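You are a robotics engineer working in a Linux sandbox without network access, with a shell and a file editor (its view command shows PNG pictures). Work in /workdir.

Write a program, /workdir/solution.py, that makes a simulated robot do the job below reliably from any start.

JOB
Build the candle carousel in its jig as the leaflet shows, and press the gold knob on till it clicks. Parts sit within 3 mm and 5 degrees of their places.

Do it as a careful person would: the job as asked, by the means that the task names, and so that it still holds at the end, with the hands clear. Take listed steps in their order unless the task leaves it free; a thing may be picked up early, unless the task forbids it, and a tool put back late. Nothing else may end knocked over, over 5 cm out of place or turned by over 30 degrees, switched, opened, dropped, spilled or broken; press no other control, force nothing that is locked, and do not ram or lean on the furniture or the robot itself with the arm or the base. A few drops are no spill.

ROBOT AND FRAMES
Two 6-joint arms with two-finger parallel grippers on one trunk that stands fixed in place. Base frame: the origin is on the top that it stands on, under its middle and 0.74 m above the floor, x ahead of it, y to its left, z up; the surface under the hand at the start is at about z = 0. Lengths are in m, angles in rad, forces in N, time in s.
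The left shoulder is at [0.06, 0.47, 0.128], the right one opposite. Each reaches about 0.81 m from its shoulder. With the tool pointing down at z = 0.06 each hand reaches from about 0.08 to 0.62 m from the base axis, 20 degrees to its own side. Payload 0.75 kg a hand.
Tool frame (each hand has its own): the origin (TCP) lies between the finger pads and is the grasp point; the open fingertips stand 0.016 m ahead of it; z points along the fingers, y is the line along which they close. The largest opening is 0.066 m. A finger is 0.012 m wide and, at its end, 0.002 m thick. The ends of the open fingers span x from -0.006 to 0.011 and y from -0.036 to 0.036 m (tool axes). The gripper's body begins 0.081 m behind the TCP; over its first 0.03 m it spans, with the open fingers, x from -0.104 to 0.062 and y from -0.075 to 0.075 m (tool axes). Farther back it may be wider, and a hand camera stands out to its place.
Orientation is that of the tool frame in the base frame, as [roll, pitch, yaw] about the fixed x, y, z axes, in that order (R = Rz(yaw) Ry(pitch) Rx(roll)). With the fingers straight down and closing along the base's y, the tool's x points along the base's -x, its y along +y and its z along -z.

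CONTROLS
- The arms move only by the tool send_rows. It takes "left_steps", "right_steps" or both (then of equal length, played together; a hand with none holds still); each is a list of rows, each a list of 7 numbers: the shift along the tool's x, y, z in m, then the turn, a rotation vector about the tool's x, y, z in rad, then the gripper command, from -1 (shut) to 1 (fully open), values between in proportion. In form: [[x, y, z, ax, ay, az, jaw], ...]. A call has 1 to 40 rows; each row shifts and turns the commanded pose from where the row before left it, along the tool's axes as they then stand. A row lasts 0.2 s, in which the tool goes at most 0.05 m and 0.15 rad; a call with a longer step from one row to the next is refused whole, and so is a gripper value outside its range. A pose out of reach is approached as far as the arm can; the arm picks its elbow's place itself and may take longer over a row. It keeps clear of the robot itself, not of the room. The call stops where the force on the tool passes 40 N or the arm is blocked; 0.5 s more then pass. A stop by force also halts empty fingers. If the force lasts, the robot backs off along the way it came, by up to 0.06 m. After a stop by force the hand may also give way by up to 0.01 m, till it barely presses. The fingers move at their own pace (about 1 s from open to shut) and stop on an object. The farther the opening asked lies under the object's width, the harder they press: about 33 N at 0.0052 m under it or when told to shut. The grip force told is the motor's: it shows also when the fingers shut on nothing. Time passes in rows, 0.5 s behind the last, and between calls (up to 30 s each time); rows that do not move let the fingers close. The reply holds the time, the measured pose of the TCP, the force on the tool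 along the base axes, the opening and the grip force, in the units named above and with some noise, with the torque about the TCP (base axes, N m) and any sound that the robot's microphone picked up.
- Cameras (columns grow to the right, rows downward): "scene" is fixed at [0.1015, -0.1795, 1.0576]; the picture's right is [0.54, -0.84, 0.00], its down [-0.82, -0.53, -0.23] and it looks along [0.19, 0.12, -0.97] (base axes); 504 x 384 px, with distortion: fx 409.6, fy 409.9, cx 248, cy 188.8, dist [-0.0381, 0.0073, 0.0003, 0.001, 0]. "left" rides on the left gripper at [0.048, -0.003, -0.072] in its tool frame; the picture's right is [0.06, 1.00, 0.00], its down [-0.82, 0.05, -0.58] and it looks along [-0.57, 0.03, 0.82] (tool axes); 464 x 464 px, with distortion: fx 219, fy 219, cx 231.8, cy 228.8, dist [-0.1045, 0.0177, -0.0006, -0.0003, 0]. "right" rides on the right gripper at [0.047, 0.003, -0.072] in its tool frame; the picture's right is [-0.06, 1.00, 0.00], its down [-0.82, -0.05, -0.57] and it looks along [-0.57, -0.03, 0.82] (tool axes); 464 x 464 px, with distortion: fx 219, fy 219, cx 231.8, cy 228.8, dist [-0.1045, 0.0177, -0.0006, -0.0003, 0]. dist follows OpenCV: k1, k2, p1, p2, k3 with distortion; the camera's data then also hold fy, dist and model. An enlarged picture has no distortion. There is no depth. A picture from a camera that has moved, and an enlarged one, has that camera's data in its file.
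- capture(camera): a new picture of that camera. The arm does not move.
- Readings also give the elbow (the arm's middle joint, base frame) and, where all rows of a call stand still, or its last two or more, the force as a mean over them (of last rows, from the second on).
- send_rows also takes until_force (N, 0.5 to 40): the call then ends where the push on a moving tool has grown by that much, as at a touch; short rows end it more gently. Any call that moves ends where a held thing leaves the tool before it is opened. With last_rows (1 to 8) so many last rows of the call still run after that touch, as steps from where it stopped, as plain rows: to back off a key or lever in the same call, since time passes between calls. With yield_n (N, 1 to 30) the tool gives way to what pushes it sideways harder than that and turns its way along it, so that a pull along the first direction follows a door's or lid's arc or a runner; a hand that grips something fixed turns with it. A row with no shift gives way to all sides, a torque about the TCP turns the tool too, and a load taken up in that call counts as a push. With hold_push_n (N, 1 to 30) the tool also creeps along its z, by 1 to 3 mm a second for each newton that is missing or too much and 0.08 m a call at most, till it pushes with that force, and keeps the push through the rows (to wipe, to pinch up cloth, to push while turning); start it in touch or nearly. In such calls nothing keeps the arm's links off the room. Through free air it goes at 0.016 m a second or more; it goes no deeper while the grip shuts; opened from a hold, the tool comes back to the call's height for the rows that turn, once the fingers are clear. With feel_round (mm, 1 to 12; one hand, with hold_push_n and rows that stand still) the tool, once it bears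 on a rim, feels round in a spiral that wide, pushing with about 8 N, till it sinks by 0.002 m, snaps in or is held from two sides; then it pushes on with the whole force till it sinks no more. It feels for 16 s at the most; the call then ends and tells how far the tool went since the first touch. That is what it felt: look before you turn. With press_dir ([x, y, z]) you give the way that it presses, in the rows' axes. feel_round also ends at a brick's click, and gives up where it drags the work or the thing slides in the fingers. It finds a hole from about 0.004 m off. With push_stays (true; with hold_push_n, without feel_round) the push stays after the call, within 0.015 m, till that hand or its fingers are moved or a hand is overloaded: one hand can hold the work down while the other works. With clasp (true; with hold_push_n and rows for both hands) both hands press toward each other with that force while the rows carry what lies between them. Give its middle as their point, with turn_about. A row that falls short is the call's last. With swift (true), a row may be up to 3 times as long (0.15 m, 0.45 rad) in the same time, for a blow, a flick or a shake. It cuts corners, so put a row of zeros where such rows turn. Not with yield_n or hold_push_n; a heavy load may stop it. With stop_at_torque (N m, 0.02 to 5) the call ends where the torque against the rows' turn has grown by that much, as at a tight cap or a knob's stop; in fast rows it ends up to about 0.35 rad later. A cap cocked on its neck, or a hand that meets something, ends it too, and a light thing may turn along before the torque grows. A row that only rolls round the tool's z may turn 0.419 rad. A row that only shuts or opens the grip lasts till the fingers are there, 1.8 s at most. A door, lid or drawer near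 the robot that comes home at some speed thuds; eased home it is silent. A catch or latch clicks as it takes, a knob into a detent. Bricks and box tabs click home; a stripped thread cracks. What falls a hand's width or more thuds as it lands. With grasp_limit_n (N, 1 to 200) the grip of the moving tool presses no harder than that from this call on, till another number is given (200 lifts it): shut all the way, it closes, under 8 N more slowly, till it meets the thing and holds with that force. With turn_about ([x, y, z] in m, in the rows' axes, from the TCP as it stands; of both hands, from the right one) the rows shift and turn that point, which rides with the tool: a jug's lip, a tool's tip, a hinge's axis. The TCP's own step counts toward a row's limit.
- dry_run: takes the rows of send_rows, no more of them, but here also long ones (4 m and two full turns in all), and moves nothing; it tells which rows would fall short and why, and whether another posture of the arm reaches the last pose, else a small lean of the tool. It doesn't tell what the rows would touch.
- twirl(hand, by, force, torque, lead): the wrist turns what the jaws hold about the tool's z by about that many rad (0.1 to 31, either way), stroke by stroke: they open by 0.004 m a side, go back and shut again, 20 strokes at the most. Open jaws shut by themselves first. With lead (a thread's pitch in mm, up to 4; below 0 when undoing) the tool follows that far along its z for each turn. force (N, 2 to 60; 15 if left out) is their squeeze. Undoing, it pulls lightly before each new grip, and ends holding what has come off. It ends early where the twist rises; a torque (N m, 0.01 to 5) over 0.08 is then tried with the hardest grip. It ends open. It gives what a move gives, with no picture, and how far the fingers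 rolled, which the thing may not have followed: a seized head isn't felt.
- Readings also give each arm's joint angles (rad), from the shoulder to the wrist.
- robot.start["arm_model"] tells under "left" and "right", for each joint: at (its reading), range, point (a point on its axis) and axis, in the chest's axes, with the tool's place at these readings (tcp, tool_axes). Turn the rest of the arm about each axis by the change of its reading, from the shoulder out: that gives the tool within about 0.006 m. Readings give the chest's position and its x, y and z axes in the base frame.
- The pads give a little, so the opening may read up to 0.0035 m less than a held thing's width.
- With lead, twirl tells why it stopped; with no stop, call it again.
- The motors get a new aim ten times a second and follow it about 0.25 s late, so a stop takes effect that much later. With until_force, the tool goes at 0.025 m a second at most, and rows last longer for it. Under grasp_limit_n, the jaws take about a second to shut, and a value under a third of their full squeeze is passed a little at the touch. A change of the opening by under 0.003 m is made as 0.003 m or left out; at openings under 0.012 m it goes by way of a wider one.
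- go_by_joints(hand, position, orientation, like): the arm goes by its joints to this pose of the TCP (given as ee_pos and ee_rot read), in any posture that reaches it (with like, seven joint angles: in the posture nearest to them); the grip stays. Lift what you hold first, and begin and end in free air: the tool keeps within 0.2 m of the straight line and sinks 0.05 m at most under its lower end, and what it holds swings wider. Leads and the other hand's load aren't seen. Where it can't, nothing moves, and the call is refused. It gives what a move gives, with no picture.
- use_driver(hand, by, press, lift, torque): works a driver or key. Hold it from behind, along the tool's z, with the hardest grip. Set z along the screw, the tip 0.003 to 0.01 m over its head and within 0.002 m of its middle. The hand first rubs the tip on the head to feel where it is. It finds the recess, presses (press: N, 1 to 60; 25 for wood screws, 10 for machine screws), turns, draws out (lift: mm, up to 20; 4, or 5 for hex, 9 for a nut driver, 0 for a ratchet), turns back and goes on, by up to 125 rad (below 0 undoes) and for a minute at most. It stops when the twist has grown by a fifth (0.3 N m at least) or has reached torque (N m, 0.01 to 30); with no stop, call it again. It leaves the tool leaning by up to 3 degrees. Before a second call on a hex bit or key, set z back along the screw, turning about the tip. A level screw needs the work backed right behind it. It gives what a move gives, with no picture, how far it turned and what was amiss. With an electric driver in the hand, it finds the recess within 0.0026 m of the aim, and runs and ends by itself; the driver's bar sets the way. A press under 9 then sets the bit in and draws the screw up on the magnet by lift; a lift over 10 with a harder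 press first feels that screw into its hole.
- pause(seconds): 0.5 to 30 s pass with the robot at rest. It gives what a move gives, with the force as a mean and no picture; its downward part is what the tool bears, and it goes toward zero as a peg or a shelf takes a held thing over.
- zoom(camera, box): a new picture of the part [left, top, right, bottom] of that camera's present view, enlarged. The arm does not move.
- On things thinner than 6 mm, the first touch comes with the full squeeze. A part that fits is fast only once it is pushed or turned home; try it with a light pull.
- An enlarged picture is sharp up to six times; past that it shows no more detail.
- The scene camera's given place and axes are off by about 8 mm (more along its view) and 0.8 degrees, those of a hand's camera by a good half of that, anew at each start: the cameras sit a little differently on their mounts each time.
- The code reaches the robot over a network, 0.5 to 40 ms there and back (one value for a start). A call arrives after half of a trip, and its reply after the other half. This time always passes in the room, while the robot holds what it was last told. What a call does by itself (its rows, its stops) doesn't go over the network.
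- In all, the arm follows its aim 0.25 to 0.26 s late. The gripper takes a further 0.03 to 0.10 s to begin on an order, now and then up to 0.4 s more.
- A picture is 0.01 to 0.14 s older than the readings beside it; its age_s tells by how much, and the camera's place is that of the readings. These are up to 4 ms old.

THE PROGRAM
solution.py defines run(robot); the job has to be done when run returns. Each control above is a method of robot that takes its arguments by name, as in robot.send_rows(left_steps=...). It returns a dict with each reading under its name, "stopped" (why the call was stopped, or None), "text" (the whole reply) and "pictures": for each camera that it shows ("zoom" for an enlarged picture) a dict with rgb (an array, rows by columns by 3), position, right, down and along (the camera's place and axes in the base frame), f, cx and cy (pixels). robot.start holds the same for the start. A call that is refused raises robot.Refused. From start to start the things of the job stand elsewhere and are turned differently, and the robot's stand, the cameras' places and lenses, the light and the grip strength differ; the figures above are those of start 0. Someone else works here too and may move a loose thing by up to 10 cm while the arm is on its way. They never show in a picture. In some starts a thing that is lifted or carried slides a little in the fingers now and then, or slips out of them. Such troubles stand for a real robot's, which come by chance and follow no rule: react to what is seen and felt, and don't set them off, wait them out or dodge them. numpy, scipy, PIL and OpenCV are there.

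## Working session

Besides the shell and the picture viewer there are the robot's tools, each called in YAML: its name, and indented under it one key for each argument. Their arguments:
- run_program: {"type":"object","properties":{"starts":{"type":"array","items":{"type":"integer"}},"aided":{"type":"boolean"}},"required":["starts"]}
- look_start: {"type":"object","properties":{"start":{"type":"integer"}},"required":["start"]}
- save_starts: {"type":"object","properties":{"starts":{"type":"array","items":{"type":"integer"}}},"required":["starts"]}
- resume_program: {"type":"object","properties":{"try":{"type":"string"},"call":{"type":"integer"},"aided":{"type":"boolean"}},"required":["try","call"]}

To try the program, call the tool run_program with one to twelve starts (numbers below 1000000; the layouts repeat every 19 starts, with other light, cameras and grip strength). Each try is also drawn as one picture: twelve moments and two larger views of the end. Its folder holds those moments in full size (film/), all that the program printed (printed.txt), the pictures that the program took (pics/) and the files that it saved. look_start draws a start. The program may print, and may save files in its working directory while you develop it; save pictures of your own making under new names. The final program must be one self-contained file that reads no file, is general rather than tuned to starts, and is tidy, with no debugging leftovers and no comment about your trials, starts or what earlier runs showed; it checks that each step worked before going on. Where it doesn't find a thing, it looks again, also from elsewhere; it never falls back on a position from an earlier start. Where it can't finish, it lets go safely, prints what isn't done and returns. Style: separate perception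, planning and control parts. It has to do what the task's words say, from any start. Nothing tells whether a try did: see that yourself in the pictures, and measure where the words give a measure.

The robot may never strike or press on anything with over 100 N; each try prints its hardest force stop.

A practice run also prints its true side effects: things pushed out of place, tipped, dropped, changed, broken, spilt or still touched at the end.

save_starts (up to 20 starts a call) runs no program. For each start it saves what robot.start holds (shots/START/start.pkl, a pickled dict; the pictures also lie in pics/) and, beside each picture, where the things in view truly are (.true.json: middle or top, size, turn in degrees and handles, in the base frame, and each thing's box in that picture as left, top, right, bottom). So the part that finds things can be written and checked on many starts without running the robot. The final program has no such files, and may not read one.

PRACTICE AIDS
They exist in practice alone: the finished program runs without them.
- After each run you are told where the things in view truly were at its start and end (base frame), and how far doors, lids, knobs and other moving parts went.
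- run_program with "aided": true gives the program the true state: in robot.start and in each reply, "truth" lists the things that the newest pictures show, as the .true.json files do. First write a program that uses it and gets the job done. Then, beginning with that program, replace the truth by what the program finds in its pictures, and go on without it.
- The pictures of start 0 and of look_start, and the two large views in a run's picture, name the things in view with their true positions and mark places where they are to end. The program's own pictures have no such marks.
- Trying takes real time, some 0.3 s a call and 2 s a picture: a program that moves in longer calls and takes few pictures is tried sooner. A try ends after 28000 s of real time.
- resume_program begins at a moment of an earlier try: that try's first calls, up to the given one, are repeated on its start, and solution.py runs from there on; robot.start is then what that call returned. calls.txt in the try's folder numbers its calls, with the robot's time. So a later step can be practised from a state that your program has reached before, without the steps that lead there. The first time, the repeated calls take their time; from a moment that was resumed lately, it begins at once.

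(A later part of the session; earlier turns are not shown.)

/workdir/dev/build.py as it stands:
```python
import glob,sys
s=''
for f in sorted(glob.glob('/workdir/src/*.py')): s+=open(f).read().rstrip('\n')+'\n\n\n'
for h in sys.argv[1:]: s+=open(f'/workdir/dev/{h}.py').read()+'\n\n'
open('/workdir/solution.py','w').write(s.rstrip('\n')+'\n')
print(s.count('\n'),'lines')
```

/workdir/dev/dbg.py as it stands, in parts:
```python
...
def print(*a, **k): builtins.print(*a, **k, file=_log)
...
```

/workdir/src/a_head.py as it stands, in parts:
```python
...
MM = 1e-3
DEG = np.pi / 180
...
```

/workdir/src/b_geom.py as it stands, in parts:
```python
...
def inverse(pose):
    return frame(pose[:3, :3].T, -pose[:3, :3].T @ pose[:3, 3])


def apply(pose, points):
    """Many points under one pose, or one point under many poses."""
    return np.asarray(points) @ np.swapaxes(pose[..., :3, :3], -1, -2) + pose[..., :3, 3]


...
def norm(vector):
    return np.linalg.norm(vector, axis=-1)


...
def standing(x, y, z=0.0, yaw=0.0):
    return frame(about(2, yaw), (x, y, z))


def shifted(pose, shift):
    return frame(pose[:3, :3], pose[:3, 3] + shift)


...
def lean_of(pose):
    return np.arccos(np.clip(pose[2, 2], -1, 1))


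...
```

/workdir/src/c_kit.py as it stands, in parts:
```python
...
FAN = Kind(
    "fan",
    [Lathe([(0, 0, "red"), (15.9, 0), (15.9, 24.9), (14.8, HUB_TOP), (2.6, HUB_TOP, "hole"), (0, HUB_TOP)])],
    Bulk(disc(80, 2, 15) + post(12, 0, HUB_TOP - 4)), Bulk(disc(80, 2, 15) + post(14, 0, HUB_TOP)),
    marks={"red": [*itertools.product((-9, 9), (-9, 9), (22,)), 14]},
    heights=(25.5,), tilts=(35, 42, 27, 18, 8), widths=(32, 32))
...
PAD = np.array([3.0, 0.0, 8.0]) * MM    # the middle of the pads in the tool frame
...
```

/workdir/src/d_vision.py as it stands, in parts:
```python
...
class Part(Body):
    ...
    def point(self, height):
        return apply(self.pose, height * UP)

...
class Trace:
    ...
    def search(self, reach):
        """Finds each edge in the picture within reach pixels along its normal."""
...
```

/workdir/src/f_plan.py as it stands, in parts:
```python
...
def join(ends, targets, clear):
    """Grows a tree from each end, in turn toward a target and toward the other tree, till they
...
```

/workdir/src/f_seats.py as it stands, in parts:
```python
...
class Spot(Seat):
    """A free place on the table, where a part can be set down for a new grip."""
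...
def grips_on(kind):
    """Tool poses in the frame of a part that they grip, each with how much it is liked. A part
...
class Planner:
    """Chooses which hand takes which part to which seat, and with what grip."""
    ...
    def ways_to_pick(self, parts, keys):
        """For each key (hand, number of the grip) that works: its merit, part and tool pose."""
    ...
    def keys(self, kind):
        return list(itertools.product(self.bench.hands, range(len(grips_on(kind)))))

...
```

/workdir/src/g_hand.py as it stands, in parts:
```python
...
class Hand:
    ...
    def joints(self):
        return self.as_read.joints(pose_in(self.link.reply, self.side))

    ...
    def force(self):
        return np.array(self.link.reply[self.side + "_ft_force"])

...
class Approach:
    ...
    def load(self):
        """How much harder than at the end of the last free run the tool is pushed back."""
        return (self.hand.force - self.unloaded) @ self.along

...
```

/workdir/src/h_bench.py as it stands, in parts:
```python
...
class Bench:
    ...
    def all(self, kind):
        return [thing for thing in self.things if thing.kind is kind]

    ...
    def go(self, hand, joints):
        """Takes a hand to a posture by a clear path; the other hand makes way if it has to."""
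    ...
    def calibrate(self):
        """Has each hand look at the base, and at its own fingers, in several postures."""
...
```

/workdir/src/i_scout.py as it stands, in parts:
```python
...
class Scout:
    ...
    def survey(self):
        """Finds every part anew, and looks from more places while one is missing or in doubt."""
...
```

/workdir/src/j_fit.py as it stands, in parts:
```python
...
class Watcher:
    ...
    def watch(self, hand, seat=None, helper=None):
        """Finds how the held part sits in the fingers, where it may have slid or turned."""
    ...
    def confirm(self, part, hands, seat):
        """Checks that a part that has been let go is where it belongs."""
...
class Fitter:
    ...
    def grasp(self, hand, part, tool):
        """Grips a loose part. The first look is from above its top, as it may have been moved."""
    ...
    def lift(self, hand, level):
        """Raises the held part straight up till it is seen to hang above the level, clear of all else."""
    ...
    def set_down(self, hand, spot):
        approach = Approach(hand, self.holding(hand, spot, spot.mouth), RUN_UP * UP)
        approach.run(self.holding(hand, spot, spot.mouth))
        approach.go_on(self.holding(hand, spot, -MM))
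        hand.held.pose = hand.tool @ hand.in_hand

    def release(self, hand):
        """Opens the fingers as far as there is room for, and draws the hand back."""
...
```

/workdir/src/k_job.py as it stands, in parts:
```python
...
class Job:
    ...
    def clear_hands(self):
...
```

View /workdir/out/m.png

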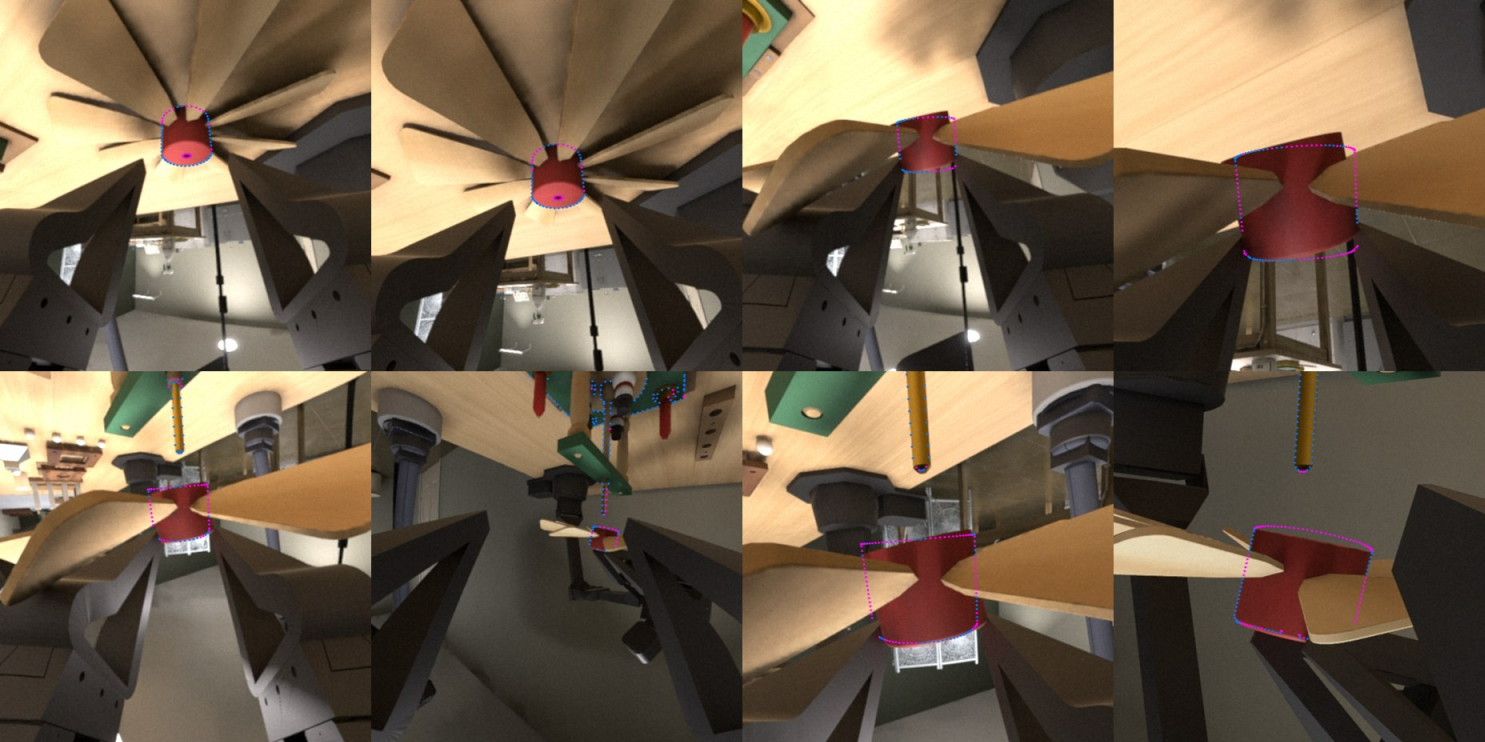

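```bash
cd /workdir && cat > dev/sl.py <<'EOF'
import sys,glob,re
for r in sys.argv[1:]:
  for d in sorted(glob.glob(f'/workdir/runs/{r}_start*'),key=lambda d:int(d.split('_start')[1])):
    out=[];n=0
    for l in open(d+'/log.txt'):
        if l.startswith('====='): k=l.split()[1][:2]; n=0; tilt=re.search(r'tilt (\d+)',l)[1]
        if l.startswith('watch'):
            n+=1; x=float(re.search(r'd=([\d.]+)',l)[1])
            if x>2.5: out.append(f'{k}#{n}:{x:.0f}')
        if 'held thing left' in l and l.startswith('!'): out.append(f'{k}#{n}:DROP')
    print(d.split('/')[-1],' '.join(out))
EOF
python3 dev/sl.py 026 027 028; grep -h '===== fan' runs/02[678]*/log.txt | grep -o 'tilt [0-9]*' | sort | uniq -c
```

```text
026_start40 ca#3:3 pi#5:3
026_start41 ca#1:4
026_start42 ca#1:3 ca#1:3 ba#1:3
026_start43 sn#1:3 ca#1:3 ca#5:3 ca#1:3
027_start41 kn#1:6
027_start42 ca#1:3 ca#1:3
027_start44 sn#1:3 ca#1:6 ca#2:6
027_start45 tu#3:3 ca#1:4
027_start46 sn#1:7 ca#1:3 ca#1:3
027_start47 ca#1:9 pi#1:4
027_start48 ca#1:4 ca#1:3 kn#1:5
027_start49 ca#1:5 ca#2:5 ca#1:3
028_start18 ca#1:4 ca#1:4 pi#2:3 fa#1:11
028_start19 tu#2:3 ca#1:3 ca#1:3 fa#1:12 fa#2:3
028_start20 fa#0:DROP
028_start23 ca#1:3
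028_start24 sn#1:4 ca#1:3
028_start33 sn#1:DROP ca#1:4
      1 tilt 17
     11 tilt 35
      7 tilt 42
```

```bash
cd /workdir && python3 - <<'EOF'
import glob,pickle,re,numpy as np
for d in sorted(glob.glob('runs/02[678]_start*')):
    S=pickle.load(open(d+'/sends.pkl','rb')); F=[s for s in S if s['held']=='fan']
    if not F: continue
    t=open(d+'/log.txt').read(); i=t.index('===== fan'); seg=t[i:]
    print(d[5:],re.search(r'tilt \d+',seg)[0],[re.sub(r' +',' ',x) for x in re.findall(r'inspect fan \[[^]]* ([-\d.]+) *\]',seg)[:3]],re.findall(r'short (\S+) miss (\S+)',seg[:seg.index('gripped')])[-1],re.search(r'gripped \S+',seg)[0],'g',F[0]['g'],'w',[round(s['w']*1000,1) for s in F[:3]],re.search(r'watch \S+ \S+',seg)[0])
EOF
```

```text
026_start40 tilt 35 ['0.68', '0.31', '0.31'] ('0.2', '0.4') gripped 30.8 g 33.3 w [30.8, 30.8, 30.8] watch 0.67 d=0.4
026_start42 tilt 35 ['-0.23', '0.09', '0.'] ('-0.1', '0.3') gripped 30.6 g 32.9 w [30.6, 30.6, 30.6] watch 0.72 d=1.2
026_start43 tilt 42 ['-0.02', '-0.58', '-0.1'] ('-0.2', '0.3') gripped 30.8 g 20.9 w [30.8, 30.8, 30.8] watch 0.67 d=1.0
027_start41 tilt 35 ['-0.16', '-0.45', '-0.45'] ('-0.2', '0.4') gripped 30.8 g 33.3 w [30.8, 30.8, 30.8] watch 0.67 d=1.2
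027_start42 tilt 35 ['-0.18', '0.02', '-0.23'] ('0.0', '0.3') gripped 30.6 g 33.4 w [30.6, 30.6, 30.6] watch 0.71 d=1.2
027_start44 tilt 35 ['-0.1', '-0.51', '-0.64'] ('1.1', '0.9') gripped 30.8 g 25.2 w [30.8, 30.8, 30.8] watch 0.68 d=2.3
027_start45 tilt 35 ['0.05', '-0.1', '-0.02'] ('0.6', '0.3') gripped 30.5 g 25.8 w [30.5, 30.5, 30.5] watch 0.68 d=1.8
027_start46 tilt 35 ['-0.16', '-0.08', '0.16'] ('0.2', '0.6') gripped 30.6 g 33.0 w [30.6, 30.6, 30.6] watch 0.68 d=2.1
027_start47 tilt 42 ['-0.02', '-0.08', '-0.17'] ('0.6', '1.0') gripped 30.9 g 25.1 w [30.9, 30.9, 30.9] watch 0.65 d=0.6
027_start48 tilt 42 ['0.39', '0.15', '0.2'] ('0.1', '0.6') gripped 30.0 g 24.6 w [30.0, 30.0, 30.0] watch 0.64 d=0.9
027_start49 tilt 35 ['-0.28', '-0.41', '-0.58'] ('0.4', '1.4') gripped 30.4 g 33.1 w [30.4, 30.4, 30.4] watch 0.63 d=1.9
028_start18 tilt 35 ['0.44', '0.63', '0.46'] ('0.1', '0.8') gripped 30.8 g 33.0 w [30.6, 30.4, 30.4] watch 0.37 d=10.7
028_start19 tilt 42 ['0.69', '0.58', '0.62'] ('-0.1', '0.9') gripped 30.7 g 26.3 w [30.0, 30.0, 30.0] watch 0.57 d=11.8
028_start20 tilt 35 ['0.43', '0.5', '0.19'] ('1.3', '0.2') gripped 30.3 g 21.3 w [0.0, 0.0, 0.0] watch 0.63 d=0.8
028_start23 tilt 35 ['-0.11', '0.13', '-0.12'] ('0.9', '0.4') gripped 30.7 g 32.6 w [30.7, 30.7, 30.7] watch 0.72 d=0.5
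028_start24 tilt 42 ['0.02', '0.09', '-0.03'] ('-0.1', '0.4') gripped 30.7 g 30.1 w [30.7, 30.7, 30.7] watch 0.67 d=1.0
028_start33 tilt 42 ['-0.16', '-0.1', '-0.42'] ('-0.3', '1.1') gripped 30.9 g 30.5 w [30.9, 30.9, 30.9] watch 0.68 d=1.2
```

```bash
cd /workdir && cat > dev/x6.py <<'EOF'
KEEP=False
def _run(robot):
    global ENTRY_SLACK
    j=Job(robot); b=j.bench; b.calibrate(); j.scout.survey(); f=j.fitter
    ENTRY_SLACK=6*MM
    home=b.all(FAN)[0].point(0)*(1,1,0)
    def state(h):
        p=apply(inverse(h.in_hand),PAD)/MM; return f"[r{norm(p[:2]):.1f} z{p[2]:.1f} t{180-lean_of(h.in_hand)/DEG:.0f} s{h.held.support:.2f}]"
    for rep in range(2):
      for hgt,tilt in((25.5,35),(24,35),(22.5,35),(21,35),(25,12),(23,12),(21,12)):
        FAN.heights,FAN.tilts=np.array([hgt])*MM,np.array([tilt])*DEG; grips_on.cache_clear(); o=f"EXP {hgt} {tilt}"
        try:
            pl=Planner(b); ways=pl.ways_to_pick(b.all(FAN),pl.keys(FAN)); key=max(ways,key=lambda k:ways[k][0]); h=key[0]; _,part,tool=ways[key]
            f0=h.force; f.grasp(h,part,tool); o+=state(h)+f" fz{h.force[2]:.0f}"
            f.lift(h,.045); o+=state(h)
            q=h.joints; b.go(h,h.arm.joints(shifted(h.tool,(0.05,0,.2)))); b.go(h,q); f.watcher.watch(h); o+=state(h)
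            spot=Spot(standing(*home)); f.set_down(h,spot); f.release(h); f.watcher.confirm(part,[h],spot)
        except Trouble as e:
            o+=" !"+str(e)[-60:]; j.seat=None; j.clear_hands(); j.scout.survey()
        print(o)
EOF
python3 dev/build.py dbg lg x6
```

```text
2765 lines
```

run_program:
  starts: [18,20,45]

```text
start 18: the program ran to its end; ended at 565 s after 368 calls; force stops 0; side effects: none; picture: runs/029_start18/film.png
truly, at the start (base frame, m): spindle turntable middle [0.19, 0.122, 0.089], turned -90.0 degrees; snowman figure middle [0.162, -0.126, 0.028], turned -138.0 degrees; snowman figure middle [0.272, 0.214, 0.028], turned 151.0 degrees; snowman figure middle [0.167, -0.06, 0.028], turned 91.0 degrees; taper candle middle [0.46, -0.272, 0.038], turned -90.0 degrees; taper candle middle [0.46, -0.327, 0.038], turned -90.0 degrees; taper candle middle [0.46, -0.382, 0.038], turned -90.0 degrees; taper candle middle [0.46, -0.437, 0.038], turned -90.0 degrees; turned pillar middle [0.385, 0.093, 0.082], turned -90.0 degrees; turned pillar middle [0.385, 0.027, 0.082], turned -90.0 degrees; bridge bar middle [0.498, -0.019, 0.013], turned 113.0 degrees; fan wheel middle [0.186, -0.333, 0.013], turned -176.0 degrees; spindle knob middle [0.526, -0.214, 0.018], turned 91.0 degrees; carousel base middle [0.33, -0.13, 0.024], turned -90.0 degrees; ball knob middle [0.352, 0.335, 0.01], turned 0.0 degrees; ball knob middle [0.296, 0.335, 0.01], turned 0.0 degrees
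truly, at the end (base frame, m): spindle turntable middle [0.19, 0.122, 0.089], turned -90.0 degrees; snowman figure middle [0.162, -0.126, 0.028], turned -138.0 degrees; snowman figure middle [0.272, 0.214, 0.028], turned 151.0 degrees; snowman figure middle [0.167, -0.06, 0.028], turned 91.0 degrees; taper candle middle [0.46, -0.272, 0.038], turned -90.0 degrees; taper candle middle [0.46, -0.327, 0.038], turned -90.0 degrees; taper candle middle [0.46, -0.382, 0.038], turned -90.0 degrees; taper candle middle [0.46, -0.437, 0.038], turned -90.0 degrees; turned pillar middle [0.385, 0.093, 0.082], turned -90.0 degrees; turned pillar middle [0.385, 0.027, 0.082], turned -90.0 degrees; bridge bar middle [0.498, -0.019, 0.013], turned 113.0 degrees; fan wheel middle [0.164, -0.338, 0.013], turned -169.0 degrees; spindle knob middle [0.526, -0.214, 0.018], turned 91.0 degrees; square top frame middle [0.3, 0.46, 0.017], turned -90.0 degrees; ball knob middle [0.352, 0.335, 0.01], turned 0.0 degrees; ball knob middle [0.296, 0.335, 0.01], turned 0.0 degrees
olution.py", line 2737, in run
    try: _run(robot)
         ~~~~^^^^^^^
  File "solution.py", line 2756, in _run
    pl=Planner(b); ways=pl.ways_to_pick(b.all(FAN),pl.keys(FAN)); key=max(ways,key=lambda k:ways[k][0]); h=key[0]; _,part,tool=ways[key]
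                                                                      ~~~^^^^^^^^^^^^^^^^^^^^^^^^^^^^^^
ValueError: max() iterable argument is empty

start 20: the program ran to its end; ended at 733 s after 570 calls; force stops 0; side effects: none; picture: runs/029_start20/film.png
truly, at the start (base frame, m): spindle turntable middle [0.348, 0.397, 0.089], turned 91.0 degrees; snowman figure middle [0.404, 0.3, 0.028], turned -46.0 degrees; snowman figure middle [0.151, 0.069, 0.028], turned -35.0 degrees; snowman figure middle [0.49, -0.071, 0.028], turned -41.0 degrees; taper candle middle [0.46, -0.122, 0.038], turned -90.0 degrees; taper candle middle [0.46, -0.177, 0.038], turned -90.0 degrees; taper candle middle [0.46, -0.232, 0.038], turned -90.0 degrees; turned pillar middle [0.385, 0.243, 0.082], turned -90.0 degrees; turned pillar middle [0.385, 0.177, 0.082], turned -90.0 degrees; bridge bar middle [0.132, 0.232, 0.006], turned -92.0 degrees; fan wheel middle [0.192, -0.249, 0.013], turned 151.0 degrees; spindle knob middle [0.537, -0.007, 0.018], turned 115.0 degrees; carousel base middle [0.33, 0.02, 0.024], turned -90.0 degrees; carousel leaflet middle [0.679, 0.02, 0.133], turned -90.0 degrees; ball knob middle [0.352, 0.485, 0.01], turned 0.0 degrees; ball knob middle [0.296, 0.485, 0.01], turned 0.0 degrees
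truly, at the end (base frame, m): spindle turntable middle [0.348, 0.397, 0.089], turned 91.0 degrees; snowman figure middle [0.404, 0.3, 0.028], turned -46.0 degrees; snowman figure middle [0.151, 0.069, 0.028], turned -35.0 degrees; snowman figure middle [0.49, -0.071, 0.028], turned -41.0 degrees; taper candle middle [0.46, -0.122, 0.038], turned -90.0 degrees; taper candle middle [0.46, -0.177, 0.038], turned -90.0 degrees; taper candle middle [0.46, -0.232, 0.038], turned -90.0 degrees; taper candle middle [0.46, -0.287, 0.038], turned -90.0 degrees; turned pillar middle [0.385, 0.243, 0.082], turned -90.0 degrees; turned pillar middle [0.385, 0.177, 0.082], turned -90.0 degrees; bridge bar middle [0.132, 0.232, 0.006], turned -92.0 degrees; fan wheel middle [0.191, -0.248, 0.013], turned 166.0 degrees; spindle knob middle [0.537, -0.007, 0.018], turned 115.0 degrees; ball knob middle [0.352, 0.485, 0.01], turned 0.0 degrees; ball knob middle [0.296, 0.485, 0.01], turned 0.0 degrees; ball knob middle [0.408, 0.485, 0.01], turned 0.0 degrees

start 45: the program ran to its end; ended at 574 s after 491 calls; force stops 0; side effects: none; picture: runs/029_start45/film.png
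truly, at the start (base frame, m): spindle turntable middle [0.39, 0.247, 0.089], turned -72.0 degrees; snowman figure middle [0.133, -0.037, 0.028], turned 124.0 degrees; snowman figure middle [0.173, -0.107, 0.028], turned -123.0 degrees; snowman figure middle [0.206, 0.266, 0.028], turned 128.0 degrees; taper candle middle [0.46, -0.222, 0.038], turned -90.0 degrees; taper candle middle [0.46, -0.277, 0.038], turned -90.0 degrees; taper candle middle [0.46, -0.332, 0.038], turned -90.0 degrees; taper candle middle [0.46, -0.387, 0.038], turned -90.0 degrees; turned pillar middle [0.385, 0.143, 0.082], turned -90.0 degrees; turned pillar middle [0.385, 0.077, 0.082], turned -90.0 degrees; bridge bar middle [0.522, 0.139, 0.006], turned 99.0 degrees; fan wheel middle [0.249, -0.355, 0.013], turned -28.0 degrees; spindle knob middle [0.477, -0.126, 0.018], turned 62.0 degrees; carousel base middle [0.33, -0.08, 0.024], turned -90.0 degrees; ball knob middle [0.352, 0.385, 0.01], turned 0.0 degrees; ball knob middle [0.296, 0.385, 0.01], turned 0.0 degrees
truly, at the end (base frame, m): spindle turntable middle [0.39, 0.247, 0.089], turned -72.0 degrees; snowman figure middle [0.133, -0.037, 0.028], turned 124.0 degrees; snowman figure middle [0.173, -0.107, 0.028], turned -123.0 degrees; snowman figure middle [0.206, 0.266, 0.028], turned 128.0 degrees; taper candle middle [0.46, -0.222, 0.038], turned -90.0 degrees; taper candle middle [0.46, -0.277, 0.038], turned -90.0 degrees; taper candle middle [0.46, -0.332, 0.038], turned -90.0 degrees; taper candle middle [0.46, -0.387, 0.038], turned -90.0 degrees; turned pillar middle [0.385, 0.143, 0.082], turned -90.0 degrees; turned pillar middle [0.385, 0.077, 0.082], turned -90.0 degrees; bridge bar middle [0.522, 0.139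, 0.006], turned 99.0 degrees; fan wheel middle [0.247, -0.356, 0.013], turned -18.0 degrees; spindle knob middle [0.477, -0.126, 0.018], turned 62.0 degrees; carousel base middle [0.33, -0.08, 0.024], turned -90.0 degrees; square top frame middle [0.3, 0.51, 0.017], turned -90.0 degrees; ball knob middle [0.296, 0.385, 0.01], turned 0.0 degrees
```

```bash
cd /workdir; for s in 18 20 45; do echo $s; grep -h '^EXP\|Traceback\|Error' runs/029_start$s/log.txt | cut -c1-170; done
```

```text
18
EXP 25.5 35[r1.0 z25.8 t35 s0.62] fz0 !ng left the tool; the commanded pose is now the measured one
EXP 24 35[r2.8 z24.7 t35 s0.61] fz1 !the fan can't be made out in the fingers
EXP 22.5 35[r0.7 z22.5 t35 s0.61] fz1[r1.1 z22.5 t35 s0.61][r1.1 z22.5 t35 s0.59]
EXP 21 35[r0.2 z22.4 t35 s0.63] fz1 !ng left the tool; the commanded pose is now the measured one
Traceback (most recent call last):
ValueError: max() iterable argument is empty
20
EXP 25.5 35[r1.4 z25.6 t35 s0.64] fz-0[r0.6 z25.1 t36 s0.64][r0.6 z25.1 t36 s0.62]
EXP 24 35[r0.6 z24.5 t35 s0.62] fz-0[r0.4 z23.9 t35 s0.66][r0.4 z24.0 t35 s0.64]
EXP 22.5 35[r0.2 z22.5 t35 s0.66] fz0[r0.5 z22.2 t35 s0.65][r0.4 z22.3 t35 s0.63]
EXP 21 35[r0.1 z21.3 t35 s0.65] fz-0[r0.2 z20.9 t36 s0.63][r0.2 z20.9 t36 s0.66]
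EXP 25 12[r0.8 z25.0 t12 s0.68] fz0[r0.5 z24.7 t12 s0.73][r0.5 z24.7 t12 s0.73]
EXP 23 12[r0.7 z23.1 t12 s0.68] fz-0[r0.7 z22.5 t12 s0.70][r0.8 z22.5 t12 s0.68]
EXP 21 12[r1.0 z21.4 t12 s0.67] fz0[r0.7 z21.4 t12 s0.69][r0.7 z21.4 t12 s0.69]
EXP 25.5 35[r0.4 z25.6 t35 s0.63] fz0[r0.3 z25.3 t36 s0.64][r0.3 z25.3 t35 s0.63]
EXP 24 35[r1.1 z24.5 t35 s0.63] fz-1[r1.1 z24.3 t35 s0.65] !ng left the tool; the commanded pose is now the measured one
EXP 22.5 35[r0.8 z21.2 t35 s0.63] fz0[r0.5 z20.8 t36 s0.65][r0.5 z20.8 t36 s0.66]
EXP 21 35[r0.4 z21.8 t35 s0.63] fz-0[r0.3 z21.6 t36 s0.64][r0.4 z21.5 t36 s0.65]
EXP 25 12[r0.6 z25.4 t12 s0.69] fz0[r0.3 z25.0 t12 s0.69][r0.2 z25.0 t11 s0.69]
EXP 23 12[r1.1 z21.1 t12 s0.67] fz-0[r0.8 z20.9 t12 s0.66][r0.7 z21.0 t11 s0.62]
EXP 21 12[r0.9 z20.7 t12 s0.68] fz0[r0.7 z20.2 t11 s0.67][r0.7 z20.2 t11 s0.66]
45
EXP 25.5 35[r0.7 z25.2 t35 s0.65] fz1[r0.0 z25.1 t36 s0.68][r0.0 z25.1 t36 s0.69]
EXP 24 35[r1.9 z24.1 t35 s0.65] fz-0[r1.7 z23.9 t36 s0.68][r1.7 z24.0 t36 s0.67]
EXP 22.5 35[r0.6 z21.6 t35 s0.62] fz0[r0.2 z21.3 t36 s0.64][r0.3 z21.3 t36 s0.64]
EXP 21 35[r1.1 z21.1 t35 s0.64] fz-0[r1.3 z21.0 t36 s0.62][r1.4 z21.0 t36 s0.64]
EXP 25 12[r0.3 z24.6 t12 s0.70] fz0[r0.4 z24.5 t12 s0.78][r0.4 z24.5 t12 s0.77]
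EXP 23 12[r1.5 z22.2 t12 s0.72] fz-0[r1.3 z21.5 t12 s0.78][r1.4 z21.5 t12 s0.76]
EXP 21 12[r1.2 z21.5 t12 s0.73] fz1[r0.4 z21.0 t12 s0.72][r0.4 z21.0 t12 s0.71]
EXP 25.5 35[r0.7 z25.8 t35 s0.66] fz-0[r0.3 z25.5 t36 s0.67][r0.3 z25.5 t36 s0.66]
EXP 24 35[r0.7 z23.8 t35 s0.65] fz-0[r0.1 z23.6 t36 s0.65][r0.2 z29.2 t35 s0.65]
EXP 22.5 35[r1.5 z22.4 t35 s0.64] fz0[r1.3 z22.1 t36 s0.66][r1.5 z27.6 t35 s0.66]
EXP 21 35[r1.1 z21.5 t35 s0.65] fz0[r1.2 z21.1 t36 s0.63][r1.2 z21.2 t36 s0.64]
EXP 25 12[r0.5 z24.7 t12 s0.72] fz-0[r0.5 z24.0 t12 s0.78][r0.6 z24.1 t12 s0.76]
EXP 23 12[r1.5 z22.4 t12 s0.69] fz-1[r0.8 z22.2 t12 s0.77][r0.9 z22.2 t12 s0.77]
EXP 21 12[r0.3 z20.8 t12 s0.77] fz0[r1.1 z20.4 t12 s0.73][r1.1 z20.5 t12 s0.73]
```

```bash
cd /workdir; wc -l src/*.py; ls dev runs | head -100
```

```text
    23 src/a_head.py
   260 src/b_geom.py
   160 src/c_kit.py
   395 src/d_vision.py
   110 src/d_wsearch.py
   150 src/e_arm.py
   134 src/f_plan.py
   252 src/f_seats.py
   259 src/g_hand.py
   210 src/h_bench.py
   184 src/i_scout.py
   381 src/j_fit.py
    67 src/k_job.py
  2585 total
dev:
__pycache__
a1.py
a2.py
a3.py
a4.py
build.py
cv.py
dbg.py
dump.py
e1.py
e2.py
ed.py
fin.py
fm.py
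kin0.py
layouts.pkl
lg.py
lg.sh
lint.py
mont.py
rd.py
s2.py
sh.sh
shape.py
sheet.py
sim.py
sim0.py
sl.py
src_bak1
src_bak2
src_bak3
src_bak4
st.py
t1.py
t2.py
t3.py
t4.py
t5.py
t6.py
t7.py
t8.py
t9.py
tl.sh
tools.py
tr.py
u1.py
u2.py
u3.py
u4.py
u5.py
u6.py
v1.py
v2.py
v3.py
w1.py
w2.py
w3.py
w4.py
w5.py
x1.py
x2.py
x3.py
x4.py
x5.py
x6.py
y1.py
y2.py
y3.py
y4.py
y5.py
y6.py
z1.py
z10.py
z11.py
z12.py
z2.py
z3.py
z4.py
z5.py
z6.py
z7.py
z8.py
z9.py

runs:
021_start0
021_start10
021_start12
021_start13
021_start14
021_start15
021_start16
021_start17
021_start3
021_start5
021_start6
021_start8
022_start19
022_start20
```

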